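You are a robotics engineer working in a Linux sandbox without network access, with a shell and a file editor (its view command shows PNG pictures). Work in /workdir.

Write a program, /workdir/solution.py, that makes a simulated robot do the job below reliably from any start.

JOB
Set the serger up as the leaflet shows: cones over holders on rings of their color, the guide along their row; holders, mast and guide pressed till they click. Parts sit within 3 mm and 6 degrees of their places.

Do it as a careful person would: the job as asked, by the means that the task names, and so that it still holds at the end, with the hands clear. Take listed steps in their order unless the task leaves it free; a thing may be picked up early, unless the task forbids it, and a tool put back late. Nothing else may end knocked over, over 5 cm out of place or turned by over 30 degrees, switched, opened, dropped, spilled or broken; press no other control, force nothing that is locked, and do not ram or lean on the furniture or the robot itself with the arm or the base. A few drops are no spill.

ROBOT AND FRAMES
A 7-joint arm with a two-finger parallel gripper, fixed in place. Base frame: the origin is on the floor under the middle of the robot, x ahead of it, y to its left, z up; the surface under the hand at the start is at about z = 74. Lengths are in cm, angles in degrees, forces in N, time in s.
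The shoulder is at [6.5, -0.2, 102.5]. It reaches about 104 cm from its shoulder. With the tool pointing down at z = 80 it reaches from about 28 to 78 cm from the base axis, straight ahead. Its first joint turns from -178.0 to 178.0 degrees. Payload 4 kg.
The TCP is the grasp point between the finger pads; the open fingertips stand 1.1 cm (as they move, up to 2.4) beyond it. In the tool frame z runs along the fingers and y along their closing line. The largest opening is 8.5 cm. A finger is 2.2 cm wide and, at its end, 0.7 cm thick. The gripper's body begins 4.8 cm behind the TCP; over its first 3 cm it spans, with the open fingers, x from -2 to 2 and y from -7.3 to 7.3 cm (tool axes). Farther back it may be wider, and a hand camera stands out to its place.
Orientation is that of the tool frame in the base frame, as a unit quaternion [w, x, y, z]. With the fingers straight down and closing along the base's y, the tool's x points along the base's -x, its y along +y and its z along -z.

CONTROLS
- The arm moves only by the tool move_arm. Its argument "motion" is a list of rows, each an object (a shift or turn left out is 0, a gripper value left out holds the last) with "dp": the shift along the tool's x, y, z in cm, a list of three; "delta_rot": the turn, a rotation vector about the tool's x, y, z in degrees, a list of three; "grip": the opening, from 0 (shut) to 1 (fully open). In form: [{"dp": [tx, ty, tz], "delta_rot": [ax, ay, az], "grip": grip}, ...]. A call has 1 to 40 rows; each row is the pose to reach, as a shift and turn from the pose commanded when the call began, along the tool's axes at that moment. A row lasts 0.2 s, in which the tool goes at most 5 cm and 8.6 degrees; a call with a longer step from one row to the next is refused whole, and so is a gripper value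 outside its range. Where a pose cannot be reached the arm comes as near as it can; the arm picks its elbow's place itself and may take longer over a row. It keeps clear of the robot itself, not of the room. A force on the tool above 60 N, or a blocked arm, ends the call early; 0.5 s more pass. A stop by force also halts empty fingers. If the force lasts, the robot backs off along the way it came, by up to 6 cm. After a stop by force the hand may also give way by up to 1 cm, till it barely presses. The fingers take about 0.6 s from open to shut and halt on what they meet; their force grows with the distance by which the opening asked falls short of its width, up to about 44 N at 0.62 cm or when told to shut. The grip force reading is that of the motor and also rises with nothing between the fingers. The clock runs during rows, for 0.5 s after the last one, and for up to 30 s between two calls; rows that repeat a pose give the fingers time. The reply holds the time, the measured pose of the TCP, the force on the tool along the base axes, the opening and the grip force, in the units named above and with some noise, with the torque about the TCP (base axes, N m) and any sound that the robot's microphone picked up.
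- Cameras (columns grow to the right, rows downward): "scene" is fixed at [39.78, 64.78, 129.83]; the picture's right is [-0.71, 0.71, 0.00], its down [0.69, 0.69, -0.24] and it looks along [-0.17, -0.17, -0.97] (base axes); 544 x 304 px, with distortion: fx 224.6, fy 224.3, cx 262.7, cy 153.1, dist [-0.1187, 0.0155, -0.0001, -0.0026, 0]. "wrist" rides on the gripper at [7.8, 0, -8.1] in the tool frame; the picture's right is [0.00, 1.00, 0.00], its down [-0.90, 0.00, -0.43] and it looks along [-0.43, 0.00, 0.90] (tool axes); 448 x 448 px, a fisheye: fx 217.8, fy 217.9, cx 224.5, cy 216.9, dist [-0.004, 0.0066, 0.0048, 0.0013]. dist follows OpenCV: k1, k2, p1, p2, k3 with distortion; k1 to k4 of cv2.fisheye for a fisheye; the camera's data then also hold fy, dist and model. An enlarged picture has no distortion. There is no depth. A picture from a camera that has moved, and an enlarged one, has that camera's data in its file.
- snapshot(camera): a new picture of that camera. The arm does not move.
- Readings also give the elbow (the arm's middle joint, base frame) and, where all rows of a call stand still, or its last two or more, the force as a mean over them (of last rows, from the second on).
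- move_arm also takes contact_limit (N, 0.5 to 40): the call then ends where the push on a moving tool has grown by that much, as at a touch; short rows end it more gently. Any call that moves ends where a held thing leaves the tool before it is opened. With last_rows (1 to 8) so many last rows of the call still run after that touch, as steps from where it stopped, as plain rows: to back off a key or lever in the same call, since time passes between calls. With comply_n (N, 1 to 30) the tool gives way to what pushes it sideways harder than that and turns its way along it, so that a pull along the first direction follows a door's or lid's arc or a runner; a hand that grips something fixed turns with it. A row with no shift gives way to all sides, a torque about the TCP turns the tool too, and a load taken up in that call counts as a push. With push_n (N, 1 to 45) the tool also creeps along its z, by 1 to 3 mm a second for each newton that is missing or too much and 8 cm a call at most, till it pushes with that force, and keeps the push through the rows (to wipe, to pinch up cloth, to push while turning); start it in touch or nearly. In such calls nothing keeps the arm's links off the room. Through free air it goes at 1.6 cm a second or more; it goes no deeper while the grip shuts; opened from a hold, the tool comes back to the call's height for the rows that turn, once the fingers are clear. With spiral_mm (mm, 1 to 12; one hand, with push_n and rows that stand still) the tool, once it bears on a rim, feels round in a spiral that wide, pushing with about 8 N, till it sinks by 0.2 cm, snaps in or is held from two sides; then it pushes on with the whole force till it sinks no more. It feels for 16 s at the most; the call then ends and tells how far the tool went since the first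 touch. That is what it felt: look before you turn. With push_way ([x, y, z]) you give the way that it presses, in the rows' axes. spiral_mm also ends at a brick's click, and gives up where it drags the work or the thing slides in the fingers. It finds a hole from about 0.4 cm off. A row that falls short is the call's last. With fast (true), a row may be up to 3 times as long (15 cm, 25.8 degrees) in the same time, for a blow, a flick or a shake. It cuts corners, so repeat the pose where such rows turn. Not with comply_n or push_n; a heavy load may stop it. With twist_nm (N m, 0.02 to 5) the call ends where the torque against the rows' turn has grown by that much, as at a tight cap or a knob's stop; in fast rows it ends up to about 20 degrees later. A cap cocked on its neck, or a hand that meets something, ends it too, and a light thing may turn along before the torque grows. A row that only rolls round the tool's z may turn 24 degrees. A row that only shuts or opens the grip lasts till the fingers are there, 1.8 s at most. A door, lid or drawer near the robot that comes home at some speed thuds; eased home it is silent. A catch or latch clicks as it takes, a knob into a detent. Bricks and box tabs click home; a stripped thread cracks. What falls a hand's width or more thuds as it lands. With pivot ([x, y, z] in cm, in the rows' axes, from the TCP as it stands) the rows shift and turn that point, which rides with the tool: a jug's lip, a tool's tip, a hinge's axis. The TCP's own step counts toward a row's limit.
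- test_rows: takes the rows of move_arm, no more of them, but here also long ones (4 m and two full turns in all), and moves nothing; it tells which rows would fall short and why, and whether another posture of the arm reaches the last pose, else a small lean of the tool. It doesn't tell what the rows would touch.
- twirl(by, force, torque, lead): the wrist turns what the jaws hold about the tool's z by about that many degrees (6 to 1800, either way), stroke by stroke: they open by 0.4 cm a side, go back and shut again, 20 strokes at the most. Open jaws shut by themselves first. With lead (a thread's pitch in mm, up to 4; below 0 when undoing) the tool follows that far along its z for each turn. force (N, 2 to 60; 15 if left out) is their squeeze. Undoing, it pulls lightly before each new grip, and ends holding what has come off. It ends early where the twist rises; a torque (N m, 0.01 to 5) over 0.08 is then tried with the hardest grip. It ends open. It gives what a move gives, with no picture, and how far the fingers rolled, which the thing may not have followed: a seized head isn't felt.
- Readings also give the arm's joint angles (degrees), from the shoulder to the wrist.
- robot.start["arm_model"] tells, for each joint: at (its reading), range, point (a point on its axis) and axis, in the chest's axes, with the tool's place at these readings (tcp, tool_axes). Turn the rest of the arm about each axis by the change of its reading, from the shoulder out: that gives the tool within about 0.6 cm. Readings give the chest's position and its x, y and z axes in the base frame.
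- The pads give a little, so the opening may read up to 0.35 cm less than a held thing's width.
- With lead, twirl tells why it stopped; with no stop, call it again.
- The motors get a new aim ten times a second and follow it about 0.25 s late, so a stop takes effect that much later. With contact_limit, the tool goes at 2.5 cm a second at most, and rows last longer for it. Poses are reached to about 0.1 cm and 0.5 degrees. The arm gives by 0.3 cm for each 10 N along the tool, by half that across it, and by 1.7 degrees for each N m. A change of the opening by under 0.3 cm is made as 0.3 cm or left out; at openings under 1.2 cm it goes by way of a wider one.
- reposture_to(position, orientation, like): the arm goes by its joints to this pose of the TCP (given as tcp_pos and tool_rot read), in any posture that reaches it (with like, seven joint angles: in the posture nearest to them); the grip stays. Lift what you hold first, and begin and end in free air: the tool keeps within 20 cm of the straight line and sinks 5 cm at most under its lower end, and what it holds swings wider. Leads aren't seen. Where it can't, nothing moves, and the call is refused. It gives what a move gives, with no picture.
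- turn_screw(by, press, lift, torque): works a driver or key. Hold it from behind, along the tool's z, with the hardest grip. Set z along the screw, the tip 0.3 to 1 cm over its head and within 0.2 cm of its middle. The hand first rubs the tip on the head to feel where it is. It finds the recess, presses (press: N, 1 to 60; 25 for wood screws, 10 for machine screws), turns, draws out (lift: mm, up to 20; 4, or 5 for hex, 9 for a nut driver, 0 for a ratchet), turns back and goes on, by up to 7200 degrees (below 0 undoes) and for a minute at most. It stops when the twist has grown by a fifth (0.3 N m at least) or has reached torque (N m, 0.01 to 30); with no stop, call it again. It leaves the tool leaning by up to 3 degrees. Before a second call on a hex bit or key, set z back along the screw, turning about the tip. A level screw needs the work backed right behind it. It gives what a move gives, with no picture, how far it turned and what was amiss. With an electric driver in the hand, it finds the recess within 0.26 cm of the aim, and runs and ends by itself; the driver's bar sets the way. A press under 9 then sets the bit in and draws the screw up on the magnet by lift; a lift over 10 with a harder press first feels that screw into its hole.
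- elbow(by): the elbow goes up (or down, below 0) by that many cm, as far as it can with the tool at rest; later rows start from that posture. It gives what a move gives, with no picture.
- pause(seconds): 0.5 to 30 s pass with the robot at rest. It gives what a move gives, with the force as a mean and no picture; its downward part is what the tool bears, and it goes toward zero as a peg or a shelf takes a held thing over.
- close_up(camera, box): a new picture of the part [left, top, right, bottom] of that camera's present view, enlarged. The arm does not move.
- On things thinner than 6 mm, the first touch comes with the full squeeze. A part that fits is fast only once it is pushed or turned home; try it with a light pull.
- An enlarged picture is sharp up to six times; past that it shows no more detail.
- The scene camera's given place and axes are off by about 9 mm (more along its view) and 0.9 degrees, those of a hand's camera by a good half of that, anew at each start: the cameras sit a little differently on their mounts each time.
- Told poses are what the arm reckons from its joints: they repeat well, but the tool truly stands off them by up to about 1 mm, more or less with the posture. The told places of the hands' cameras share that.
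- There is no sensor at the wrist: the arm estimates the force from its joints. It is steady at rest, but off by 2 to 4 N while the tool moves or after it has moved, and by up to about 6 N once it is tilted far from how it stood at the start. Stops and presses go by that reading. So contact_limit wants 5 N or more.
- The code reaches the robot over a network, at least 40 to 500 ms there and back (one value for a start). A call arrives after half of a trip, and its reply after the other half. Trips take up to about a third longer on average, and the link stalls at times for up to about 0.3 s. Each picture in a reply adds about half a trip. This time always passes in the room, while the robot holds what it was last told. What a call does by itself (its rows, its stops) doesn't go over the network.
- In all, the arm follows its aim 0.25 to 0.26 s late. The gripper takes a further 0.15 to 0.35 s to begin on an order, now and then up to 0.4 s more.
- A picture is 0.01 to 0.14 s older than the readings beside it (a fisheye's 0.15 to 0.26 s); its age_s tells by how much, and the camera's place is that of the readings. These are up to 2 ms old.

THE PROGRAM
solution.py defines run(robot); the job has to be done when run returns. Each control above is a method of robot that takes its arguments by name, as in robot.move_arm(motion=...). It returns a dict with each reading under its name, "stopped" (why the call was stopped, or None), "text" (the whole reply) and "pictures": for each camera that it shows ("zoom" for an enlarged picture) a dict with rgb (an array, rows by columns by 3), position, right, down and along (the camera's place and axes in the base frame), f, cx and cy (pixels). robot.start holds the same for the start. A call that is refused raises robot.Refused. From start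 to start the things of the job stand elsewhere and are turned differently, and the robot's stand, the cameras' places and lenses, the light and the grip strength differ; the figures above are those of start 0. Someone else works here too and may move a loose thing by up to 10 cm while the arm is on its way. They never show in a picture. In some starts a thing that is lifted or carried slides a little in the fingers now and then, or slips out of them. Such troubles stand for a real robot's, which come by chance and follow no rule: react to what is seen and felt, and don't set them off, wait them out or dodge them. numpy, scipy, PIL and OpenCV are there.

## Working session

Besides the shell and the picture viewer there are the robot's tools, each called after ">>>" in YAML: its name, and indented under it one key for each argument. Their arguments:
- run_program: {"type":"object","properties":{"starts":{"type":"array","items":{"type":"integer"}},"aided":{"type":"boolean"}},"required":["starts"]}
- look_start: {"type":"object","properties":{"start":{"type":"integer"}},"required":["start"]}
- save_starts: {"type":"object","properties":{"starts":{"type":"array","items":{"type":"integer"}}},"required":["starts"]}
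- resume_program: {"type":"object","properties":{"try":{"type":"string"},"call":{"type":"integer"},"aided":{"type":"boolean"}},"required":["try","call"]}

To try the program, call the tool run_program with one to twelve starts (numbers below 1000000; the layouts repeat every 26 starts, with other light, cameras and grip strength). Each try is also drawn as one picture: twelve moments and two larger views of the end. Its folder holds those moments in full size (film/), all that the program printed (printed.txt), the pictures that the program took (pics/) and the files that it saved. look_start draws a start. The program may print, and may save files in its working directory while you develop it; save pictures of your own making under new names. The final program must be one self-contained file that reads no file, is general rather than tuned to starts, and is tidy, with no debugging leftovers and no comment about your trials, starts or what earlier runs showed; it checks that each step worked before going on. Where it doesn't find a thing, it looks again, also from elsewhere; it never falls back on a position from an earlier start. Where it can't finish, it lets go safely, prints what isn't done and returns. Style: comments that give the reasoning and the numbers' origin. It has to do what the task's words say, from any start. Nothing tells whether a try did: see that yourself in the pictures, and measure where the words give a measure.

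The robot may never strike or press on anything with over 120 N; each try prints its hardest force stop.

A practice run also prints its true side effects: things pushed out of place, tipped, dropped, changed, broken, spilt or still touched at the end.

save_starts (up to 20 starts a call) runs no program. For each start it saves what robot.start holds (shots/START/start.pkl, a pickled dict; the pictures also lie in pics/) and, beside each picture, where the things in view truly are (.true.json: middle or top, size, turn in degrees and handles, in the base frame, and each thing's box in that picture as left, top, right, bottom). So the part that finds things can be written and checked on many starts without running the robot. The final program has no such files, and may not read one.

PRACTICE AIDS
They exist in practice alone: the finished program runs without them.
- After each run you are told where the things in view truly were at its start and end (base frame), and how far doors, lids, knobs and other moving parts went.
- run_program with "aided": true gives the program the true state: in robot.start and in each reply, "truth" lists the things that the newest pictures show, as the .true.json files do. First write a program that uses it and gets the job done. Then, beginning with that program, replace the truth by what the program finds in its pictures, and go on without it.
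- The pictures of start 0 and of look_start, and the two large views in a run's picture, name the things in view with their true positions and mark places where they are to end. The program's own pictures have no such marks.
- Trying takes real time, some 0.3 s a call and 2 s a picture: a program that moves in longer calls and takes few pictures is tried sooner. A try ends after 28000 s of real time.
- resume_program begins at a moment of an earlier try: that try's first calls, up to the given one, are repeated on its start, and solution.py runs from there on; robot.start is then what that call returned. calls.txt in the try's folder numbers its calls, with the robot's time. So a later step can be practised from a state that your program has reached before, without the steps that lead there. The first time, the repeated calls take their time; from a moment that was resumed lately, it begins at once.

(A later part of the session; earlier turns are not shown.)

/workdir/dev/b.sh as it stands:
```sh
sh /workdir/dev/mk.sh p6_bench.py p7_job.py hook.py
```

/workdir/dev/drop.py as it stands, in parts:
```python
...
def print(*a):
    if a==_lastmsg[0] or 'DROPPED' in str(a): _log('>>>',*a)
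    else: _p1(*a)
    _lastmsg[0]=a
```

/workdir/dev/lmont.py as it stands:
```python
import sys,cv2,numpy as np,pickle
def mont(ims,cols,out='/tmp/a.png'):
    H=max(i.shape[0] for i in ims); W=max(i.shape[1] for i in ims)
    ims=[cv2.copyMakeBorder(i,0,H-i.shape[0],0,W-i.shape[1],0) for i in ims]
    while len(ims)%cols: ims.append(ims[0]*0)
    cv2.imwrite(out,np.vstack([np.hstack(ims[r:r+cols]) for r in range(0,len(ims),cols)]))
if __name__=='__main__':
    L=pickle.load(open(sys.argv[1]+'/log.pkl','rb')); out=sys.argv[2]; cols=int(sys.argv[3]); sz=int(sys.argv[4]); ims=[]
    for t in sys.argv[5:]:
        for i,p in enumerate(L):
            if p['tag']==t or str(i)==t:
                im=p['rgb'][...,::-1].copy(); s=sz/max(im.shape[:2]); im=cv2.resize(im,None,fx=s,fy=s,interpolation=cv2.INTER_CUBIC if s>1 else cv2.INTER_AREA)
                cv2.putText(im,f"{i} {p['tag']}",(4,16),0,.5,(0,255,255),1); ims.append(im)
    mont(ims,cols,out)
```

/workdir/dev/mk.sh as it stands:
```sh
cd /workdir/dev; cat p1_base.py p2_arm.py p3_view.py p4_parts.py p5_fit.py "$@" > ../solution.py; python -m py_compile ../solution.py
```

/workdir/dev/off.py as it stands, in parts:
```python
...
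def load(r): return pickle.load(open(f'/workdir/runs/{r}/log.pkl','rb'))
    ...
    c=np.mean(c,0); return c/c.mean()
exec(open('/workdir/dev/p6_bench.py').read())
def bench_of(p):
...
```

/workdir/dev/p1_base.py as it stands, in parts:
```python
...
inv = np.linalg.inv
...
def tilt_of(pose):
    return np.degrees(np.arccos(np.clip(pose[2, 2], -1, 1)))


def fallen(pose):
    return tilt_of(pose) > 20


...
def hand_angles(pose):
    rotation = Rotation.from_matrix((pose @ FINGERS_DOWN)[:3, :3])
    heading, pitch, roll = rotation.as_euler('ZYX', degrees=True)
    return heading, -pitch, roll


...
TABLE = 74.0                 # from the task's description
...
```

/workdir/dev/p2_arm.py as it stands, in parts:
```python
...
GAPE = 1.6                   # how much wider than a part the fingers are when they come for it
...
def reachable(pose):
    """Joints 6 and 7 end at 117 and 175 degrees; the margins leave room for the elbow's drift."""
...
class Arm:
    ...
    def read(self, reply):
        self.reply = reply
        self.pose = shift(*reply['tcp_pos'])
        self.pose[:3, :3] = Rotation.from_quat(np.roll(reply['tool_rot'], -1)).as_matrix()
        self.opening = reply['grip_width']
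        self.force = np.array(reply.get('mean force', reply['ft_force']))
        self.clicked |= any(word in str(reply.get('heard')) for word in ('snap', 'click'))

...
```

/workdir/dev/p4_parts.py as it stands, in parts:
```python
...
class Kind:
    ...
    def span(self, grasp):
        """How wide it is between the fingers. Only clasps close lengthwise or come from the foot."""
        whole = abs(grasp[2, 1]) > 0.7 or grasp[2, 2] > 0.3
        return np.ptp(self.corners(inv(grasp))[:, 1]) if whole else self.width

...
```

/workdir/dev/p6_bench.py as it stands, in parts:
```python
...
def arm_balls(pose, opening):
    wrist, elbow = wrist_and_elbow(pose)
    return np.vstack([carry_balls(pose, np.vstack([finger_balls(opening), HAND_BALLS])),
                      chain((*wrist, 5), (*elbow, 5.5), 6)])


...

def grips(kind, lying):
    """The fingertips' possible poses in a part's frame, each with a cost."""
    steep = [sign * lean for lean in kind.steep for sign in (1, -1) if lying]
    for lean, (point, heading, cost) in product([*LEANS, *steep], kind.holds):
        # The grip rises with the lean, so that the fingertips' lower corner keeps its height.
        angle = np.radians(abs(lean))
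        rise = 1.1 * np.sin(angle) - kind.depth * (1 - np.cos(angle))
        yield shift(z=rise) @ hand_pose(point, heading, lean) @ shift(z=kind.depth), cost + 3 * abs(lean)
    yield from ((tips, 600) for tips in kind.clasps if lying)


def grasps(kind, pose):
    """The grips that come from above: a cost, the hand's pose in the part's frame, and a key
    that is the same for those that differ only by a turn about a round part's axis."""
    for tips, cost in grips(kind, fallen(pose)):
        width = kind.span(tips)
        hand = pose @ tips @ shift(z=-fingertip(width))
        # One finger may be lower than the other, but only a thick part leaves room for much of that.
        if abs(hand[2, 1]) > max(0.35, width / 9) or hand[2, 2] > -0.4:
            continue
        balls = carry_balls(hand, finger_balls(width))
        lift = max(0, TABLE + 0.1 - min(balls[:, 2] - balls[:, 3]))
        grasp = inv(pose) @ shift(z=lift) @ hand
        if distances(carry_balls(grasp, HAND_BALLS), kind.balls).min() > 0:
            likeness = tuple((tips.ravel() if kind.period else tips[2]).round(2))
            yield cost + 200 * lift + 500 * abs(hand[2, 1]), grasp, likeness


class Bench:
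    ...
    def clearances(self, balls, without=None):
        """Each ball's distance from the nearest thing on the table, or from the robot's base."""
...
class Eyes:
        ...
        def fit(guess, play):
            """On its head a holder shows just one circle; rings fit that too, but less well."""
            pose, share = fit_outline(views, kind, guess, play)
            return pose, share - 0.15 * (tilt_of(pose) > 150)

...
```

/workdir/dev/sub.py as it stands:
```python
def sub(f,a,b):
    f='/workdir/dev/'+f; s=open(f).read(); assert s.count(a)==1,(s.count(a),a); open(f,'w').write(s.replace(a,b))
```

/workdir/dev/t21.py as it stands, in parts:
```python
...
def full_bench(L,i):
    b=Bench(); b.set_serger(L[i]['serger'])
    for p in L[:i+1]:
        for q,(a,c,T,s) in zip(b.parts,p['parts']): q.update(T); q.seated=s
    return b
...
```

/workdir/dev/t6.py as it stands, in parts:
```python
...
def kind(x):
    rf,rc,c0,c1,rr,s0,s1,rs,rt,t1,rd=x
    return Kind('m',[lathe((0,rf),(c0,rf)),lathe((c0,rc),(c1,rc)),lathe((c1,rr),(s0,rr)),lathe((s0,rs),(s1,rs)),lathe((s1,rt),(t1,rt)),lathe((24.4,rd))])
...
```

```bash
cd /workdir && sed -n 940,1460p solution.py
```

```text
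    def ways_round(self, part):
        """Ways that first lay a fallen part down elsewhere, in the form that best_way gives."""
        for rest in self.rests(part, part.kind.falls[0]):
            cost, grasp = self.best_grasp(part, part.pose, rest)
            if grasp is not None:
                onward = min(self.best_way(part, rest)[0], 2000)     # at worst it is moved once more
                yield cost + 3 * gap(rest, part.pose)[0] + onward, grasp, rest

    def make_room(self, part):
        """The nearest loose cone or holder, with a grasp and a rest that take it out of the way."""
        def distance(point):
            return norm(point[:2] - part.last_seen[:2])

        loose = [other for other in self.known() if other.kind in (CONE, HOLDER) and other is not part
                 and not other.seated and distance(other.last_seen) < HAND_RADIUS]
        for other in sorted(loose, key=lambda other: distance(other.last_seen)):
            for rest in self.rests(other):
                if distance(rest[:3, 3]) > HAND_RADIUS:
                    _, grasp = self.best_grasp(other, other.pose, rest)
                    if grasp is not None:
                        return other, grasp, rest
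        raise Setback('there is no room for the hand')

    def plan(self, part):
        """The next move toward seating a part: what to pick up, the grasp and the goal."""
        ways = [self.best_way(part, part.pose)]
        if ways[0][0] == np.inf and fallen(part.pose):
            ways += islice(self.ways_round(part), 10)
        _, grasp, goal = min(ways, key=itemgetter(0))
        return self.make_room(part) if grasp is None else (part, grasp, goal)

    def route(self, start, goal, opening, part=None, hold=None, lowest=0.0):
        """Up, across and down, no higher than it takes to clear everything by 2.5 cm; where no
        way gives that much, the one with the most room. A part is carried gently, and round
        things rather than high over them."""
        def room(pose):
            if wrist_and_elbow(pose) is None:
                return -np.inf
            balls = arm_balls(pose, opening)
            if part is not None:
                balls = np.vstack([balls, carry_balls(pose @ hold, part.kind.balls)])
            return self.clearances(balls, part).min()

        def allowance(pose):
            """Near a goal that is itself tight, the way can't be wide."""
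            return max(0, tightness - 0.25 * norm(pose[:2, 3] - goal[:2, 3]))

        tightness = min(2.8 - room(goal), 1.7)
        detours = [[]] + [[shift(*way) @ goal] for way in lathe((0, 13))[::4] if part is not None]
        step = STEP if part is None else STEP / 2
        best, needed = None, 0.8
        for z, detour in product(np.arange(max(lowest, min(start[2, 3], goal[2, 3])), TABLE + 58, 3), detours):
            stops = [raised(pose, z) for pose in (start, *detour, goal)]
            corners = stops[:1] + [raised(pose, 0) for pose in through(stops, 8, 14)]
            if not all(reachable(pose) and room(pose) + allowance(pose) > needed for pose in corners):
                continue
            spare = min(room(pose) + allowance(pose) for pose in through(corners, 2, 4))
            rise, fall = between(start, corners[0]), between(corners[-1], goal)
            if spare > needed and min(map(room, rise + fall)) > min(0, room(rise[0]), room(goal)) - 0.5:
                # The arm lags, so the two sharp corners are held for a row.
                best = rise + corners[:1] + through(corners, step) + corners[-1:] + fall
                needed = min(spare + 0.3, 2.5)
                if spare > 2.5:
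                    break
        if best is None:
            raise Setback('there is no free way')
        return best


# ---------------------------------------------------------------- looking

# Spots to look at, in the serger's frame: behind the rings, in front, then all around.
SEARCH_SPOTS = ((16, 24), (-6, 10), (0, 42), (0, -40), (20, 0), (-16, 28), (-16, -8), (-14, -34),
                (20, -32), (0, -64), (0, 64))
SCAN_RADIUS = 27
# The share of an outline that lies on edges is 0.7 to 0.9 for a part (the mast, which mirrors
# the table, gives 0.2 less), up to 0.3 on the bare table and up to 0.6 in clutter.
FOUND = 0.45


def found_anew(kind):
    return FOUND if kind is MAST else 0.65


class Eyes:
    """Keeps the bench's knowledge up to date with the wrist camera."""

    def __init__(self, robot, arm, bench):
        self.robot, self.arm, self.bench = robot, arm, bench
        self.mount, self.cast = np.eye(4), np.ones(3)
        self.lens = View(robot.start['pictures']['wrist'], self.mount)
        self.lens.told = inv(arm.pose) @ self.lens.told          # so it projects from the tool's frame
        self.lens.remount(self.mount)

    def look(self, points=None, margin=0.0):
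        """The whole fisheye picture, or an enlargement of the points with `margin` cm around."""
        if points is None:
            picture = self.robot.snapshot(camera='wrist')['pictures']['wrist']
        else:
            points = carry(inv(self.arm.pose), points)
            size = min(self.lens.rgb.shape[:2]) - 1
            pixels = np.clip(self.lens.project(points), 0, size)
            border = self.lens.focal[0] * margin / norm(points - self.lens.eye, axis=1).min()
            half = np.clip(np.ptp(pixels, axis=0).max() / 2 + border, size / 12, size / 2)
            middle = np.clip((pixels.min(axis=0) + pixels.max(axis=0)) / 2, half, size - half)
            box = np.r_[middle - half, middle + half].round().astype(int).tolist()
            picture = self.robot.close_up(camera='wrist', box=box)['pictures']['zoom']
        view = View(picture, self.mount)
        globe = lathe((-0.7, 0.7), (0, 1), (0.7, 0.7))[::4]
        for ball in carry_balls(self.arm.pose, np.vstack([finger_balls(self.arm.opening), HAND_BALLS[:2]])):
            view.cover(ball[:3] + ball[3] * globe)
        return view

    def find_serger(self):
        """Looks around from high up until the rings show, then calibrates on them."""
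        self.arm.follow([shift(z=z) @ self.arm.pose
                         for z in np.linspace(0, OVERHEAD + 7 - self.arm.pose[2, 3], 10)[1:]])
        lookouts = [hand_pose(SHOULDER + carry(turn(z=around), (45, 0, 14)), around, 20)
                    for around in (25, -25, 65, 0, 45, -55, 95)]
        self.arm.unwind(lookouts[0])
        for lookout in lookouts:
            self.arm.go(lookout)
            rough = spot_rings(self.look())
            if rough is not None and self.calibrate(rough):
                return
        raise Setback("the serger's rings are nowhere to be seen")

    def calibrate(self, rough):
        """Views with different turns of the hand tell the mount's error from the serger's pose."""
        views = []
        for eye, heading, lean in (((-2, 6, 48), 10, 25), ((0, 8, 42), -80, 10),
                                   ((-8, 4, 42), 0, 30), ((0, 3, 42), 95, 15)):
            self.arm.go(raised(rough @ hand_pose(eye, heading, lean) @ shift(*-CAMERA[:3, 3]), 0))
            views.append(self.look(carry(rough, slab(31, 8, PLATE, PLATE)), 1.5))
        serger, mount, agreeing = fit_rings(views, rough, self.mount, (1.0, 0.6, 0.35), True)
        if agreeing < 600:                   # of 1152
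            return False
        self.bench.set_serger(serger)
        self.mount = mount
        self.lens.remount(mount)
        plate = carry(serger, [lathe((PLATE, 1.9)) + (x, 0, 0) for x in RING_X])
        grey = np.median([lookup(view.rgb, view.project(plate)) for view in views], axis=(0, 1, 2))
        self.cast = grey / grey.mean() / PLATE_GREY
        return True

    def inspect(self, kind, pose, play):
        return fit_outline([self.look(kind.corners(pose), play[0] + 0.5)], kind, pose, play)

    def inspect_loose(self, kind, pose, needed=FOUND):
        """The exact pose of a part that rests near `pose`; None if there is none."""
        size = kind.length(pose)
        reach, spin = max(1.2, size / 12), 100 / size * bool(kind.period or fallen(pose))
        pose, share = self.inspect(kind, pose, (reach, reach, 0, 0, 0, spin))
        return pose if share > needed - 0.08 * fallen(pose) else None    # lying, it shows fewer edges

    def hover(self, spot):
        arm, goal = self.arm, vantage(spot)
        try:
            arm.follow(self.bench.route(arm.pose, goal, arm.opening, lowest=OVERHEAD))
        except Setback:                      # a steep hand can bar the way up; the next try starts upright
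            upright = raised(hand_pose(arm.pose[:3, 3], azimuth(arm.pose), 10), 0)
            arm.follow(self.bench.route(arm.pose, upright, arm.opening))
            raise
        finally:                             # over many moves the elbow drifts to the side
            if abs(arm.reply['joint angles'][2]) > 50 and arm.pose[2, 3] > OVERHEAD - 1:
                arm.unwind(goal)
        if arm.opening < FULL_OPENING - 0.5:
            arm.grip(FULL_OPENING)           # open fingers hide the least

    def cover_serger(self, view):
        for box in SERGER_BOXES:
            view.cover(carry(self.bench.serger, box_corners(box)))

    def overview(self, spot, radius):
        """A picture of the table around a spot. Parts that have left their places are forgotten."""
        bench = self.bench
        view = self.look(spot + lathe((0, radius)))
        self.cover_serger(view)
        known = bench.known()
        shapes = [silhouette(view, part.kind, part.pose) for part in known]
        alone = view.clear * (np.sum(shapes, axis=0) == 1)
        for part, shape in zip(known, shapes):
            corners = view.project(part.kind.corners(part.pose))
            if (part.seated or part.kind in (MAST, LEAFLET) or norm((part.last_seen - spot)[:2]) > radius
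                    or corners.min() < 0 or corners.max() > len(shape) or alone[shape > 0].mean() < 0.7):
                continue
            coloured, _ = colour_layers(view, self.cast, part.paint)
            if np.average(coloured, weights=alone * shape) < 0.6:
                part.update(self.inspect_loose(part.kind, part.pose))
        if bench.block.pose is None and not bench.mast.seated:
            bench.mast.update(None)
        return view

    def find_upright(self, part, view, spot):
        bench, kind, stances, radius = self.bench, part.kind, part.kind.stances(), SCAN_RADIUS
        if part is bench.leaflet:            # it stands behind the parts and faces the robot's side
            stances = [turn(z=bearing(bench.serger[:, 0]) - yaw) @ stances[0] for yaw in range(54, 127, 4)]
            spot, radius = carry(bench.serger, (28, 25, 0)), 22
        if part is bench.mast:               # steel mirrors the table, but it can only stand in a hole
            holes = [] if bench.block.pose is None else [bench.block.pose @ MAST_IN_BLOCK, part.seat]
            poses = [hole for hole in holes if norm(hole[:3, 3] - spot) < radius]
        else:
            poses = sightings(view, colour_layers(view, self.cast, part.paint), kind, stances, spot, radius)
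        poses = (self.inspect_loose(kind, pose, found_anew(kind)) for pose in islice(poses, 3))
        return next((pose for pose in poses if pose is not None), None)

    def find_fallen(self, part, spot):
        """A part that lies on its side, or on something else."""
        kind, view = part.kind, self.look(spot + lathe((0, SCAN_RADIUS)))
        if kind in SLENDER:                  # they have the serger's colours
            self.cover_serger(view)
        for other in self.bench.known():
            view.clear *= 1 - silhouette(view, other.kind, other.pose)
        sides = [kind.stances(fall) for fall in [None] * (kind is not MAST) + list(kind.falls)]
        layers = colour_layers(view, self.cast, part.paint, clutter=0.8)
        for rough in islice(sightings(view, layers, kind, sum(sides, []), spot, SCAN_RADIUS), 2):
            pose, share = self.survey(part, sides, rough)
            if tilt_of(pose) < 7:            # small tilts and heights are the fit's own errors
                pose = shift(*pose[:3, 3]) @ turn(z=bearing(pose[:, 0]))
            height = kind.corners(pose)[:, 2].min() - TABLE
            needed = FOUND + (0.1 if kind in SLENDER else 0.03)          # rods fit any long edge
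            if share > needed and height > -1:
                return shift(z=-height) @ pose if height < 0.7 else pose
        return None

    def survey(self, part, sides, rough):
        """Views from three sides give a part's tilt and height: on the table, the plate or a pin."""
        def fit(guess, play):
            """On its head a holder shows just one circle; rings fit that too, but less well."""
            pose, share = fit_outline(views, kind, guess, play)
            return pose, share - 0.15 * (tilt_of(pose) > 150)

        kind, middle = part.kind, np.r_[part.kind.middle(rough)[:2], TABLE]
        views, guesses = [], [rough]
        for offset in lathe((0, 12))[::12]:
            self.hover(middle + offset)
            view = self.look(kind.corners(rough), 5)
            for other in self.bench.known():         # tall things hide it, and twins mislead
                if other.kind is kind or other.kind.top(other.pose) > TABLE + 10:
                    view.clear *= 1 - silhouette(view, other.kind, other.pose)
            views.append(view)
            layers = colour_layers(view, self.cast, part.paint, clutter=0.8)
            for height, stances in product((0, PLATE, (PLATE + PIN_TOP) / 2), sides):
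                guesses += islice(sightings(view, layers, kind, shift(z=height) @ stances, middle, 4), 1)
        # Colour hardly tells a part's two ends apart; edges do.
        guesses += [shift(*kind.middle(pose)) @ turn(z=180) @ shift(*-kind.middle(pose)) @ pose
                    for pose in guesses]
        best, _ = max((fit(guess, (1.5, 1.5, 2, 15, 15, 15)) for guess in guesses), key=itemgetter(1))
        return fit(best, (0.7, 0.7, 1, 6, 6, 6))

    def scan(self, spot, thorough):
        """Looks down on a spot and finds the missing parts around it; fallen ones if `thorough`."""
        self.hover(spot)
        view = self.overview(spot, SCAN_RADIUS)
        for part in sorted(self.bench.parts, key=lambda part: part.pose is None):
            # In a single view, a guide that has dropped on its side passes for an upright one.
            if part.pose is None and not (part.tried and part.kind is GUIDE):
                part.update(self.find_upright(part, view, spot))
            if part.pose is None and thorough and part.kind.falls:
                part.update(self.find_fallen(part, spot))
            if part.pose is not None:
                view.clear *= 1 - silhouette(view, part.kind, part.pose)

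    def search(self, wanted=None):
        """Scans one spot after the other until all parts are found: first where the wanted part
        and the missing ones were last seen, then ever farther from there."""
        bench = self.bench
        near = [part.last_seen for part in bench.parts[2:]
                if part.home is not None and (part is wanted or part.pose is None)]
        far = sorted((carry(bench.serger, (x, y, 0)) for x, y in SEARCH_SPOTS),
                     key=lambda spot: min((norm(spot - other) for other in near), default=0))
        needed = bench.parts if wanted is None else bench.parts[2:]
        for spots, thorough in product((near, far), (False, True)):
            for spot in spots:
                with suppress(Setback):
                    self.scan(spot, thorough)
                if all(part.pose is not None for part in needed):
                    return


# ---------------------------------------------------------------- the job

SETBACKS = 10                # as many of them, or of extra moves, are put up with in each step
# A holder's neck has eight flats: 2.2 cm across them and 2.4 across the corners. At these
# openings the pads are about 7 degrees off two flats, and it would snap round in mid-air.
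ASKEW = (2.265, 2.335)
# Where a part is tried on its pin or socket, whose chamfers take up about a millimetre.
PROBES = np.vstack([np.zeros((2, 3)), lathe((0, 0.15))[::6], lathe((0, 0.3))[::3]])


class Job:
    def __init__(self, robot):
        self.robot = robot
        self.arm, self.bench = Arm(robot), Bench()
        self.eyes = Eyes(robot, self.arm, self.bench)
        self.hold = None                     # the held part's pose in the tool's frame

    def pick(self, part, grasp):
        arm, bench, eyes, kind = self.arm, self.bench, self.eyes, part.kind
        width = kind.span(grasp)

        def above(height):
            """A fallen part is come at along the fingers, as one may have to go into its opening."""
            pose = part.pose @ grasp
            return pose @ shift(z=height / pose[2, 2]) if fallen(part.pose) else shift(z=height) @ pose

        part.tried.append(above(0))
        # At this height the fingertips are still 1.5 cm over the part.
        hover = kind.top(part.pose) + 4 - above(0)[2, 3]
        arm.grip(width + GAPE)
        arm.follow(bench.route(arm.pose, raised(above(hover + 5), 0), arm.opening))
        # Someone may have moved things meanwhile, so each step down begins with a new look.
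        for height in (hover, 0):
            known = bench.known()
            eyes.overview(part.last_seen, 18)
            if part.pose is not None:
                part.update(eyes.inspect_loose(kind, part.pose))
            if bench.known() != known:
                raise Setback('things are no longer where they were')
            if arm.feel(above(height)) > 0.4:
                part.update(None)
                raise Setback('the hand met something on its way down')
        arm.settle(above(0))
        arm.grip(width - 0.35 if kind is CATCHER else 0)     # a clasp gives the thin box half the force
        if kind is HOLDER and ASKEW[0] < arm.opening < ASKEW[1] and not fallen(part.pose):
            arm.grip(width + GAPE)
            arm.feel(part.pose @ turn(z=7) @ grasp)
            arm.grip(0)
        if not 0.4 * width < arm.opening < width + 0.6:
            part.update(None)
            raise Setback('the fingers did not close on it')
        self.hold, arm.held_width = inv(arm.pose) @ part.pose, arm.opening
        arm.go(shift(z=6) @ arm.pose, step=1.5)      # enough to draw a cone off a holder's pin
        self.measure_hold(kind)

    def measure_hold(self, kind):
        """Finds the part in the fingers. A narrow fit is the most exact; wider ones show a slide."""
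        pose, pads = self.arm.pose @ self.hold, self.arm.pose @ shift(z=1)
        views = [self.eyes.look(kind.corners(pose), 1.0)]
        if kind in SLENDER:                  # also enlarge the end that has to fit
            views.append(self.eyes.look(carry(pose, lathe((0, 1.5), (3, 1.5))), 0.5))
        if kind is GUIDE:                    # its round hub can turn between the pads
            pose, _ = fit_outline(views[:1], kind, pose, (0, 0, 0, 0, 0, 25), pose)
        spin, sway = bool(kind.period), kind in (MAST, CATCHER)
        best, most = pose, 0.0
        for play in ((0.25, 0.25, 0.1, sway, sway, 2 * spin), (1.0, 0.25, 1.2, 2, 8, 4 * spin),
                     (2.0, 0.25, 2.5, 5, 30, 6 * spin)):
            fitted, share = fit_outline(views, kind, pose, play, pads)
            if share > most + 0.08:
                best, most = fitted, share
        if most < 0.35:
            raise Setback('it cannot be made out in the fingers')
        self.hold = inv(self.arm.pose) @ best
        return best

    def measure_seat(self, kind, seat, pose):
        """Seen from where the part's pose was just measured, so that the camera's errors cancel."""
        view = self.eyes.look(kind.landmark.corners(seat), 1.0)
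        view.clear *= 1 - silhouette(view, kind, pose)
        seen, share = fit_outline([view], kind.landmark, seat, (0.5, 0.5, 0, 0, 0, 0))
        return seen if share > FOUND else seat

    def carry_over(self, part, place):
        """Takes the part to just over a place; returns the place in the turn that suits the hand."""
        arm, bench, kind = self.arm, self.bench, part.kind
        cost, place = bench.best_turn(part, place, inv(self.hold), slack=0.5)
        if cost == np.inf:
            raise Setback('there is no room for the hand at its place')
        over = shift(z=kind.entry + 3.5) @ place @ inv(self.hold)
        hanging = TABLE + 2 + norm(self.hold[:3, 3])         # a lying part swings down as it is set up
        arm.follow(bench.route(arm.pose, over, arm.opening, part, self.hold, hanging))
        self.measure_hold(kind)
        return place

    def push(self, force, rows=8, **options):
        down = -self.arm.pose[2, :3]
        self.arm.send([self.arm.pose] * rows, push_n=force, push_way=down.tolist(), **options)
        self.arm.check_hold()

    def enter(self, kind, seat):
        """Lowers the part a little past the top of its pin or socket, feeling around if it catches."""
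        arm = self.arm
        for x, y, _ in PROBES if kind is MAST else PROBES[1::4]:
            goal = shift(x, y, kind.entry + 0.6) @ seat @ inv(self.hold)
            arm.go(goal, step=1.0)
            arm.settle(goal, self.hold[:3, 3])
            # The spiral is no use on the mast: its foot sticks while the hand circles.
            if arm.feel(shift(z=-1.5) @ arm.pose, step=0.2) > 0.4 and kind is not MAST:
                self.push(8, spiral_mm=5)
            offset = (inv(seat) @ self.measure_hold(kind))[:3, 3]
            if offset[2] < kind.entry - 0.5 and norm(offset[:2]) < 0.8:
                return
            arm.go(shift(z=kind.entry + 0.6 - offset[2]) @ arm.pose, step=1.0)
        raise Setback('it does not go into its place')

    def lower(self, place):
        """Down until the part bears on something; 0.25 cm past its place give about 7 N."""
        height = (self.arm.pose @ self.hold)[2, 3] - place[2, 3]
        self.arm.feel(shift(z=-height - 0.25) @ self.arm.pose, step=0.3)

    def press(self):
        """Presses ever harder, up to the 45 N that a push fit may take (task), until it clicks."""
        for force in (18, 30, 40, 45):
            if not self.arm.clicked:
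                self.push(force)
        if not self.arm.clicked:             # the reading may be 6 N high; 0.25 cm more add 8 N
            self.arm.send([shift(z=-0.25) @ self.arm.pose] * 4)
        self.push(2, rows=6)                 # takes the strain off the arm

    def let_go(self):
        self.arm.grip(self.arm.opening + 1.3)
        self.hold = None
        self.arm.go(raised(self.arm.pose, min(self.arm.pose[2, 3] + 9, OVERHEAD + 2)), step=2.0)

    def seat(self, part):
        kind = part.kind
        seat = self.carry_over(part, part.seat)
        seat = self.measure_seat(kind, seat, self.arm.pose @ self.hold)
        self.arm.clicked = False
        self.enter(kind, seat)
        self.lower(seat)
        if kind.clicks:
            self.press()
        part.update(seat)
        self.let_go()
        self.check(part, seat)

    def check(self, part, seat):
        """With the hand off it. Holder, pin, socket and tray leave under 3 mm of play, so a part
        is near enough once it is down in its place: the limit of 0.6 cm is for the camera's error."""
        kind = part.kind
        pose, share = self.eyes.inspect(kind, seat, (0.7, 0.7, 1.0, 3, 3, 6 * bool(kind.period)))
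        part.update(pose if share > FOUND else None)
        if part.pose is None:
            raise Setback('it is not where it was put')
        if kind.clicks and not self.arm.clicked:
            raise Setback('it has not clicked')
        miss = inv(seat) @ pose
        angle = max(tilt_of(miss), abs(bearing(miss[:, 0])) * bool(kind.period))
        if angle > 5 or not (kind.clicks or norm(miss[:3, 3]) < 0.6):
            raise Setback('it does not sit true')
        part.seated = True

    def set_down(self, part, rest):
        rest = self.carry_over(part, rest)
        if part.kind is MAST:
            self.enter(MAST, rest)
        else:
            self.arm.go(shift(z=1.5) @ rest @ inv(self.hold), step=1.5)
        self.lower(rest)
        part.update(rest)
        part.update(None)                    # it may settle a little, so it is looked for anew
        self.let_go()

    def free_the_hand(self, part):
        """After a setback: sets down what is still held, and backs away."""
        for rest in self.bench.rests(part) if self.arm.held_width else []:
            with suppress(Setback, self.robot.Refused):
                return self.set_down(part, rest)
            if not self.arm.held_width:
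                break
        with suppress(Setback, self.robot.Refused):
            if self.arm.held_width:          # no rest was reached: down onto whatever is below
                self.arm.feel(shift(z=TABLE - self.arm.pose[2, 3]) @ self.arm.pose)
        if self.hold is not None:
            part.update(self.arm.pose @ self.hold)
            part.update(None)
        with suppress(Setback, self.robot.Refused):
            self.let_go()

    def attempt(self, part):
        self.eyes.search(part)
        if part.pose is None:
            raise Lost(f'the {part} is nowhere to be seen')
        moved, grasp, goal = self.bench.plan(part)
        try:
            self.pick(moved, grasp)
            if goal is moved.seat:
                self.seat(moved)
            else:
                self.set_down(moved, goal)
        except (Setback, self.robot.Refused):
            self.free_the_hand(moved)
            raise

    def install(self, parts):
        """One step of the leaflet. A part that gives trouble waits until the others have had
        their turn, since they may be what is in its way."""
        queue = list(parts)
        for _ in range(len(parts) + SETBACKS):
            part = queue.pop(0)
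            try:
                self.attempt(part)
            except (Setback, self.robot.Refused) as setback:
                print(f'{part}: {setback}')
            if not part.seated:
                queue.append(part)
            if not queue:
                return
        raise Lost(f'the {queue[0]} could not be seated')

    def work(self):
        bench = self.bench
        self.eyes.find_serger()
        self.eyes.search()
        # The row is filled from its far end, so the hand never has to reach over a seated cone.
        for parts in (bench.holders[::-1], bench.cones[::-1], [bench.mast], [bench.guide], [bench.catcher]):
            self.install(parts)
        self.eyes.hover(carry(bench.serger, (0, 20, 0)))     # well clear, over the emptied table


def run(robot):
    job = Job(robot)
    try:
        job.work()
    except (Lost, Setback, robot.Refused) as reason:
        print(f'Stopped: {reason}.')
    missing = [str(part) for part in job.bench.parts if part.kind.holds and not part.seated]
    print('Not in place: ' + ', '.join(missing) if missing else 'The serger is set up.')
```

```bash
cd /workdir/dev && cat t19.py | head -40; echo ----; cat t21.py; ls ../runs | tail -5; cat ../runs/049_start2/printed.txt | tail -30
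```

```text
# t19.py RUNNO : the picture before each LOST, with true tilts
import sys,glob,re
exec(open('/workdir/dev/off.py').read())
ims=[]
for d in sorted(glob.glob(f'/workdir/runs/{sys.argv[1]}_*')):
    r=d.split('/')[-1]; L=None; last=None; firstafter={}
    for line in open(d+'/log.txt'):
        m=re.search(r' pic (\d+) (.*)',line)
        if m and 'overview' in m[2]: last=int(m[1])
        if 'LOST' in line or 'Stopped:' in line:
            L=L or load(r); p=L[last]; nm=[k for k in NAMES if NAMES[k].name in line][0]; k=NAMES[nm]
            print(r,last,line.strip())
            print('   true',[(np.round(t['centre'],1).tolist(),t['tilt']) for t in p['truth'] if t['name']==nm])
            print('   mine',[(c,None if T is None else (k.middle(T).round(1).tolist(),round(tilt_of(T)))) for a,c,T,s in p['parts'] if a==k.name and not s])
            ims.append(draw(mk(p),[(k,T,(0,255,0)) for a,c,T,s in p['parts'] if a==k.name and T is not None and not s],r+' '+k.name,400))
mont(ims,3,'/tmp/a.png')
----
# replans the situations in which a part was given up
import sys,glob,re
exec(open('/workdir/dev/off.py').read())
def full_bench(L,i):
    b=Bench(); b.set_serger(L[i]['serger'])
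    for p in L[:i+1]:
        for q,(a,c,T,s) in zip(b.parts,p['parts']): q.update(T); q.seated=s
    return b
if __name__=='__main__':
  for d in sorted(glob.glob(f'/workdir/runs/{sys.argv[1]}_*')):
    r=d.split('/')[-1]; L=None; last=None; prev=''
    for line in open(d+'/log.txt'):
        m=re.search(r' pic (\d+) (.*)',line)
        if m and 'overview' in m[2]: last=int(m[1])
        if ('LOST' in line or 'Stopped:' in line) and 'no room' in prev:
            L=L or load(r); b=full_bench(L,last)
            for q in b.parts:
                if str(q) in line and not q.seated and q.pose is not None:
                    t=time.time()
                    try:
                        q,g,goal=b.plan(q); print(r,q,'tilt %.0f'%tilt_of(q.pose),'span %.1f'%q.kind.span(g),np.round(hand_angles(q.pose@g)),'->','seat' if goal is q.seat else (goal[:3,3],round(tilt_of(goal))),'%.1fs'%(time.time()-t))
                    except Setback as e: print(r,q,'tilt %.0f'%tilt_of(q.pose),e,'%.1fs'%(time.time()-t))
        if line.startswith('>>>'): prev=line
048_start30
048_start4
049_start1
049_start2
049_start4
trim catcher: there is no room for the hand
LOST the trim catcher could not be seated
The serger is set up.
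```

```bash
cd /workdir/dev && python t19.py 049; python t21.py 049
```

```text
049_start2 74 >>> LOST the trim catcher could not be seated
   true [([30.0, -31.1, 78.1], 16)]
   mine [('teal', ([30.0, -31.0, 78.1], 16))]
049_start2 trim catcher tilt 16 there is no room for the hand 0.6s
```

View /tmp/a.png

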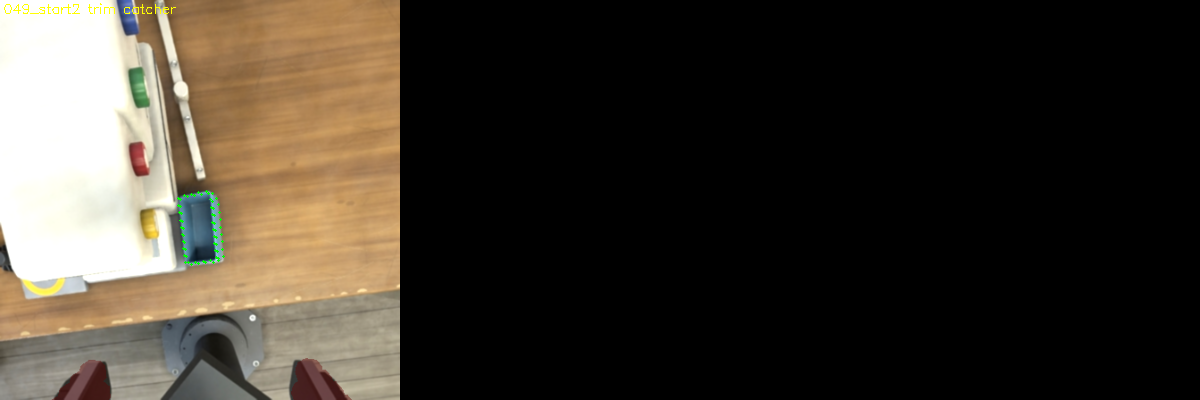

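```bash
cd /workdir/dev && cat > t30.py <<'E'
import sys
sys.argv=['x','049']
src=open('t21.py').read().split("if __name__")[0]
exec(src)
L=load('049_start2'); b=full_bench(L,74); q=b.catcher
print(np.round(inv(b.serger)@q.pose,2))
b.guide.pose=None
n=0
for cost,g,like in grasps(q.kind,q.pose):
    c=b.cost(q,q.pose,g,slack=0.3)
    pose=q.pose@g
    r=reachable(pose)
    room=None
    if r:
        balls=arm_balls(pose,q.kind.span(g)+GAPE)
        room=[round(b.clearances(balls+(0,0,z,0),q).min(),1) for z in range(0,27,3)]
    print(round(cost),np.round(g[:3,3],1),np.round(hand_angles(pose)),r,c,room)
E
python t30.py
```

```text
[[ -1.    -0.03   0.01  -8.26]
 [  0.03  -0.96   0.28 -27.49]
 [ -0.     0.28   0.96   1.69]
 [  0.     0.     0.     1.  ]]
142 [-0.  -2.4  4.9] [134.  -0.  16.] True inf [np.float64(-4.3), np.float64(-4.2), np.float64(-4.1), np.float64(-2.9), np.float64(-2.5), np.float64(-1.0), np.float64(-0.4), np.float64(1.6), np.float64(3.2)]
142 [-0.  -2.4  4.9] [-46.   0. -16.] True inf [np.float64(-4.3), np.float64(-4.2), np.float64(-4.1), np.float64(-2.9), np.float64(-2.5), np.float64(-1.0), np.float64(-0.4), np.float64(1.6), np.float64(3.2)]
142 [0.  2.4 4.9] [134.  -0.  16.] False inf None
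142 [0.  2.4 4.9] [-46.   0. -16.] True inf [np.float64(-2.5), np.float64(-2.0), np.float64(-1.0), np.float64(-1.1), np.float64(-0.5), np.float64(1.1), np.float64(3.3), np.float64(5.4), np.float64(7.7)]
101 [-4.8  0.   4.9] [-137.   16.    0.] True inf [np.float64(-4.2), np.float64(-3.8), np.float64(-2.5), np.float64(-1.8), np.float64(-0.3), np.float64(1.5), np.float64(2.8), np.float64(4.3), np.float64(5.7)]
101 [-4.8  0.   4.9] [ 43. -16.  -0.] True inf [np.float64(-4.2), np.float64(-3.8), np.float64(-2.5), np.float64(-2.3), np.float64(-1.5), np.float64(1.5), np.float64(2.8), np.float64(4.3), np.float64(5.7)]
101 [4.8 0.  4.9] [-137.   16.    0.] True inf [np.float64(-3.6), np.float64(-2.9), np.float64(-2.1), np.float64(-1.8), np.float64(-0.3), np.float64(1.5), np.float64(2.9), np.float64(4.4), np.float64(6.1)]
101 [4.8 0.  4.9] [ 43. -16.  -0.] True inf [np.float64(-3.6), np.float64(-2.9), np.float64(-2.1), np.float64(-2.0), np.float64(-1.5), np.float64(1.5), np.float64(2.9), np.float64(4.4), np.float64(6.1)]
172 [-0.1 -2.4  5.1] [131.   9.  17.] False inf None
172 [ 0.1 -2.4  5.1] [-44.  10. -17.] True inf [np.float64(-4.4), np.float64(-4.2), np.float64(-4.1), np.float64(-3.0), np.float64(-2.5), np.float64(-1.0), np.float64(-0.4), np.float64(1.6), np.float64(3.2)]
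172 [-0.1  2.4  5.1] [131.   9.  17.] False inf None
172 [0.1 2.4 5.1] [-44.  10. -17.] True inf [np.float64(-2.5), np.float64(-2.4), np.float64(-1.1), np.float64(-1.1), np.float64(-0.6), np.float64(1.1), np.float64(3.3), np.float64(5.4), np.float64(7.7)]
131 [-4.8 -0.1  5.1] [-137.   26.    0.] True inf [np.float64(-4.4), np.float64(-4.2), np.float64(-3.6), np.float64(-2.8), np.float64(-1.5), np.float64(1.1), np.float64(2.5), np.float64(4.3), np.float64(5.9)]
131 [-4.8  0.1  5.1] [44. -6. -0.] True inf [np.float64(-2.4), np.float64(-2.4), np.float64(-2.3), np.float64(-2.3), np.float64(0.4), np.float64(2.1), np.float64(2.7), np.float64(4.2), np.float64(5.6)]
131 [ 4.8 -0.1  5.1] [-137.   26.    0.] True inf [np.float64(-4.1), np.float64(-3.9), np.float64(-3.6), np.float64(-2.8), np.float64(-1.5), np.float64(1.1), np.float64(3.0), np.float64(4.6), np.float64(6.3)]
131 [4.8 0.1 5.1] [44. -6. -0.] True inf [np.float64(-2.4), np.float64(-2.4), np.float64(-2.0), np.float64(-2.0), np.float64(0.4), np.float64(2.0), np.float64(2.8), np.float64(4.4), np.float64(6.0)]
172 [ 0.1 -2.4  5.1] [136. -10.  17.] True inf [np.float64(-4.4), np.float64(-4.2), np.float64(-4.1), np.float64(-3.0), np.float64(-2.5), np.float64(-1.0), np.float64(-0.4), np.float64(1.6), np.float64(3.2)]
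172 [-0.1 -2.4  5.1] [-49.  -9. -17.] True inf [np.float64(-4.4), np.float64(-4.2), np.float64(-4.0), np.float64(-2.9), np.float64(-2.5), np.float64(-1.0), np.float64(-0.5), np.float64(1.6), np.float64(3.2)]
172 [0.1 2.4 5.1] [136. -10.  17.] True inf [np.float64(-2.5), np.float64(-1.7), np.float64(-1.1), np.float64(-1.1), np.float64(-0.6), np.float64(1.1), np.float64(3.3), np.float64(5.4), np.float64(7.7)]
172 [-0.1  2.4  5.1] [-49.  -9. -17.] True inf [np.float64(-2.5), np.float64(-2.4), np.float64(-1.7), np.float64(-1.1), np.float64(-0.5), np.float64(1.2), np.float64(3.3), np.float64(5.5), np.float64(7.7)]
131 [-4.8  0.1  5.1] [-136.    6.    0.] True inf [np.float64(-2.2), np.float64(-1.8), np.float64(-1.8), np.float64(-1.3), np.float64(0.9), np.float64(2.1), np.float64(2.7), np.float64(4.2), np.float64(5.6)]
131 [-4.8 -0.1  5.1] [ 43. -26.  -0.] True inf [np.float64(-4.4), np.float64(-4.2), np.float64(-3.6), np.float64(-2.8), np.float64(-2.3), np.float64(-0.4), np.float64(2.5), np.float64(4.3), np.float64(5.9)]
131 [4.8 0.1 5.1] [-136.    6.    0.] True inf [np.float64(-1.7), np.float64(-1.7), np.float64(-1.7), np.float64(-1.5), np.float64(0.9), np.float64(2.0), np.float64(2.8), np.float64(4.4), np.float64(6.0)]
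131 [ 4.8 -0.1  5.1] [ 43. -26.  -0.] True inf [np.float64(-4.1), np.float64(-3.9), np.float64(-3.6), np.float64(-2.8), np.float64(-2.1), np.float64(-0.4), np.float64(2.6), np.float64(4.6), np.float64(6.3)]
202 [-0.2 -2.4  5.2] [128.  19.  17.] False inf None
202 [ 0.2 -2.4  5.2] [-41.  19. -17.] False inf None
202 [-0.2  2.4  5.2] [128.  19.  17.] False inf None
202 [0.2 2.4 5.2] [-41.  19. -17.] False inf None
161 [-4.8 -0.2  5.2] [-137.   36.    0.] True inf [np.float64(-4.4), np.float64(-4.3), np.float64(-4.2), np.float64(-3.9), np.float64(-1.8), np.float64(0.1), np.float64(2.0), np.float64(4.1), np.float64(6.1)]
161 [-4.8  0.2  5.2] [44.  4. -0.] True inf [np.float64(-2.4), np.float64(-2.3), np.float64(-2.3), np.float64(-1.0), np.float64(2.0), np.float64(2.3), np.float64(2.5), np.float64(4.0), np.float64(5.5)]
161 [ 4.8 -0.2  5.2] [-137.   36.    0.] False inf None
161 [4.8 0.2 5.2] [44.  4. -0.] True inf [np.float64(-2.3), np.float64(-1.9), np.float64(-1.9), np.float64(-1.0), np.float64(1.9), np.float64(2.4), np.float64(2.6), np.float64(4.4), np.float64(5.9)]
202 [ 0.2 -2.4  5.2] [139. -19.  17.] False inf None
202 [-0.2 -2.4  5.2] [-52. -19. -17.] True inf [np.float64(-4.4), np.float64(-4.3), np.float64(-4.0), np.float64(-3.3), np.float64(-2.5), np.float64(-1.1), np.float64(-0.5), np.float64(1.6), np.float64(3.3)]
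202 [0.2 2.4 5.2] [139. -19.  17.] False inf None
202 [-0.2  2.4  5.2] [-52. -19. -17.] True inf [np.float64(-2.8), np.float64(-2.4), np.float64(-2.2), np.float64(-1.1), np.float64(-0.5), np.float64(1.1), np.float64(3.2), np.float64(5.4), np.float64(7.7)]
161 [-4.8  0.2  5.2] [-136.   -4.    0.] True inf [np.float64(-1.6), np.float64(-1.8), np.float64(-1.5), np.float64(0.5), np.float64(2.0), np.float64(2.3), np.float64(2.5), np.float64(4.0), np.float64(5.5)]
161 [-4.8 -0.2  5.2] [ 43. -36.  -0.] True inf [np.float64(-4.4), np.float64(-4.3), np.float64(-4.2), np.float64(-3.9), np.float64(-2.3), np.float64(-2.3), np.float64(0.6), np.float64(3.6), np.float64(6.1)]
161 [4.8 0.2 5.2] [-136.   -4.    0.] True inf [np.float64(-0.3), np.float64(-0.3), np.float64(-0.3), np.float64(0.3), np.float64(1.9), np.float64(2.4), np.float64(2.6), np.float64(4.4), np.float64(5.9)]
161 [ 4.8 -0.2  5.2] [ 43. -36.  -0.] True inf [np.float64(-4.3), np.float64(-4.0), np.float64(-3.9), np.float64(-3.7), np.float64(-2.1), np.float64(-2.1), np.float64(0.6), np.float64(3.5), np.float64(6.5)]
232 [-0.3 -2.4  5.2] [124.  29.  19.] False inf None
232 [ 0.3 -2.4  5.2] [-37.  29. -19.] False inf None
232 [-0.3  2.4  5.2] [124.  29.  19.] False inf None
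232 [0.3 2.4 5.2] [-37.  29. -19.] False inf None
191 [-4.8 -0.3  5.2] [-137.   46.    0.] True inf [np.float64(-4.6), np.float64(-4.4), np.float64(-4.3), np.float64(-4.1), np.float64(-2.4), np.float64(-1.5), np.float64(1.5), np.float64(3.6), np.float64(6.2)]
191 [-4.8  0.3  5.2] [44. 14. -0.] True inf [np.float64(-2.1), np.float64(-2.3), np.float64(-2.1), np.float64(0.2), np.float64(2.3), np.float64(2.1), np.float64(2.3), np.float64(3.9), np.float64(5.5)]
191 [ 4.8 -0.3  5.2] [-137.   46.    0.] False inf None
191 [4.8 0.3 5.2] [44. 14. -0.] True inf [np.float64(-1.9), np.float64(-1.9), np.float64(-1.9), np.float64(0.2), np.float64(2.4), np.float64(2.3), np.float64(2.5), np.float64(4.3), np.float64(5.8)]
250 [-0.4 -2.4  5.1] [122.  34.  20.] False inf None
250 [ 0.4 -2.4  5.1] [-35.  34. -20.] False inf None
250 [-0.4  2.4  5.1] [122.  34.  20.] False inf None
250 [0.4 2.4 5.1] [-35.  34. -20.] False inf None
209 [-4.8 -0.4  5.1] [-137.   52.    0.] False inf None
209 [-4.8  0.4  5.1] [44. 20. -0.] True inf [np.float64(-2.3), np.float64(-2.3), np.float64(-0.8), np.float64(1.1), np.float64(2.2), np.float64(2.0), np.float64(2.2), np.float64(3.8), np.float64(5.5)]
209 [ 4.8 -0.4  5.1] [-137.   52.    0.] False inf None
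209 [4.8 0.4 5.1] [44. 20. -0.] True inf [np.float64(-1.0), np.float64(-1.0), np.float64(-1.0), np.float64(1.0), np.float64(2.4), np.float64(2.2), np.float64(2.4), np.float64(4.2), np.float64(5.8)]
```

```bash
cd /workdir/dev && grep -n "grips(kind" p*.py && python - <<'E'
import sys
sys.path.insert(0,'.')
from sub import sub
sub('p6_bench.py',"""def grips(kind, lying):
    \"\"\"The fingertips' possible poses in a part's frame, each with a cost.\"\"\"
    steep = [sign * lean for lean in kind.steep for sign in (1, -1) if lying]""","""def grips(kind, tilted):
    \"\"\"The fingertips' possible poses in a part's frame, each with a cost.\"\"\"
    steep = [sign * lean for lean in kind.steep for sign in (1, -1) if tilted]""")
sub('p6_bench.py',"for tips in kind.clasps if lying)","for tips in kind.clasps if tilted)")
sub('p6_bench.py',"grips(kind, fallen(pose))","grips(kind, tilt_of(pose) > 7)")
sub('p6_bench.py',"""        for z, detour in product(np.arange(max(lowest, min(start[2, 3], goal[2, 3])), TABLE + 58, 3), detours):
""","""        heights = np.arange(max(lowest, min(start[2, 3], goal[2, 3])), TABLE + 58, 3)
        for z, detour in product(heights, detours):
""")
E
sh b.sh; python t21.py 049; cat off.py | head -20
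```

```text
p6_bench.py:41:def grips(kind, lying):
p6_bench.py:55:    for tips, cost in grips(kind, fallen(pose)):
049_start2 trim catcher tilt 16 span 0.2 [-136.  -29.    0.] -> seat 1.1s
import sys,pickle,time
sys.path.insert(0,'/workdir/dev')
for f in ('p1_base','p2_arm','p3_view','p4_parts','p5_fit'): exec(open(f'/workdir/dev/{f}.py').read())
from lmont import mont
np.set_printoptions(precision=2,suppress=True,linewidth=200)
NAMES={'cone holder':HOLDER,'serger cone':CONE,'thread mast':MAST,'mast block':BLOCK,'thread guide':GUIDE,'trim catcher':CATCHER}
def load(r): return pickle.load(open(f'/workdir/runs/{r}/log.pkl','rb'))
def tool(p):
    T=shift(*p['tcp']); T[:3,:3]=Rotation.from_quat(np.roll(p['rot'],-1)).as_matrix(); return T
def mk(p,mount=None):
    q=dict(p); q['rgb']=cv2.imdecode(p['rgb'],1)[...,::-1]
    v=View(q,p['mount'] if mount is None else mount); v.clear=np.ones(v.rgb.shape[:2],np.float32)
    if hasattr(v,'hide_hand'): v.hide_hand(tool(p),p['w'])
    else:
      for b in carry_balls(tool(p),np.vstack([finger_balls(p['w']),HAND_BALLS[:2]])):
        paint(v.clear,v.project(b[:3]+b[3]*lathe((-.7,.7),(0,1),(.7,.7))[::4]),0)
    return v
def tpose(t): return shift(*t['centre'][:2],t['foot_top_z'][0])@turn(z=t['yaw'])
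def draw(v,items,txt='',size=448,gain=1.3):
    im=np.clip(v.rgb[...,::-1]*gain*(0.6+0.4*v.clear[...,None])+(1-v.clear[...,None])*(0,0,40),0,255).astype(np.uint8); s=size/max(im.shape[:2]); im=cv2.resize(im,None,fx=s,fy=s)
```

```bash
cd /workdir/dev && python - <<'E'
import sys
sys.path.insert(0,'.')
from sub import sub
sub('p1_base.py',"""def fallen(pose):
    return tilt_of(pose) > 20
""","""def upright(pose):
    """Smaller tilts than this are within the error of a fit."""+'"""'+"""
    return tilt_of(pose) < 7


def fallen(pose):
    return tilt_of(pose) > 20
""") if False else None
E
python - <<'E'
import sys
sys.path.insert(0,'/workdir/dev')
import os; os.chdir('/workdir/dev')
from sub import sub
sub('p1_base.py','''def fallen(pose):
    return tilt_of(pose) > 20
''','''def tilted(pose):
    """More than the error of a fit."""
    return tilt_of(pose) > 7


def fallen(pose):
    return tilt_of(pose) > 20
''')
sub('p6_bench.py',"def grips(kind, tilted):","def grips(kind, awry):")
sub('p6_bench.py',"for sign in (1, -1) if tilted]","for sign in (1, -1) if awry]")
sub('p6_bench.py',"for tips in kind.clasps if tilted)","for tips in kind.clasps if awry)")
sub('p6_bench.py',"grips(kind, tilt_of(pose) > 7)","grips(kind, tilted(pose))")
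sub('p6_bench.py','''    """The fingertips' possible poses in a part's frame, each with a cost."""''','''    """The fingertips' possible poses in a part's frame, each with a cost; more if it is awry."""''')
sub('p7_job.py',"            if tilt_of(pose) < 7:            # small tilts and heights are the fit's own errors","            if not tilted(pose):             # small tilts and heights are the fit's own errors")
E
grep -n "tilted" p*.py; cat cfg.py; ls; cat b.sh
```

```text
p1_base.py:67:def tilted(pose):
p6_bench.py:55:    for tips, cost in grips(kind, tilted(pose)):
DROP={'trim catcher':1}
ar.sh
b.sh
calib.py
cat.py
cfg.py
cl.sh
ct.py
drop.py
e1.py
final_v1.py
geo.py
hook.py
lg.sh
lib0.py
lmont.py
mk.sh
mont.py
off.py
ov.py
p1_base.py
p2_arm.py
p3_view.py
p4_parts.py
p5_fit.py
p6_bench.py
p7_job.py
pm.py
res.py
sh.py
sl.py
sl2.py
st.py
sub.py
t1.py
t10.py
t11.py
t12.py
t13.py
t14.py
t15.py
t16.py
t17.py
t18.py
t19.py
t2.py
t20.py
t21.py
t22.py
t23.py
t24.py
t3.py
t30.py
t4.py
t5.py
t6.py
t7.py
t8.py
t9.py
x2.py
x3.py
x4.py
x5.py
x_collect.py
x_job.py
x_sh.py
x_sh2.py
x_tw.py
sh /workdir/dev/mk.sh p6_bench.py p7_job.py hook.py  File "<stdin>", line 7
    """Smaller tilts than this are within the error of a fit."""+'"""'+"""
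                                                                     ^
SyntaxError: unterminated string literal (detected at line 7)
Traceback (most recent call last):
  File "<stdin>", line 20, in <module>
  File "/workdir/dev/sub.py", line 2, in sub
    f='/workdir/dev/'+f; s=open(f).read(); assert s.count(a)==1,(s.count(a),a); open(f,'w').write(s.replace(a,b))
                                                  ^^^^^^^^^^^^^
AssertionError: (0, "            if tilt_of(pose) < 7:            # small tilts and heights are the fit's own errors")
```

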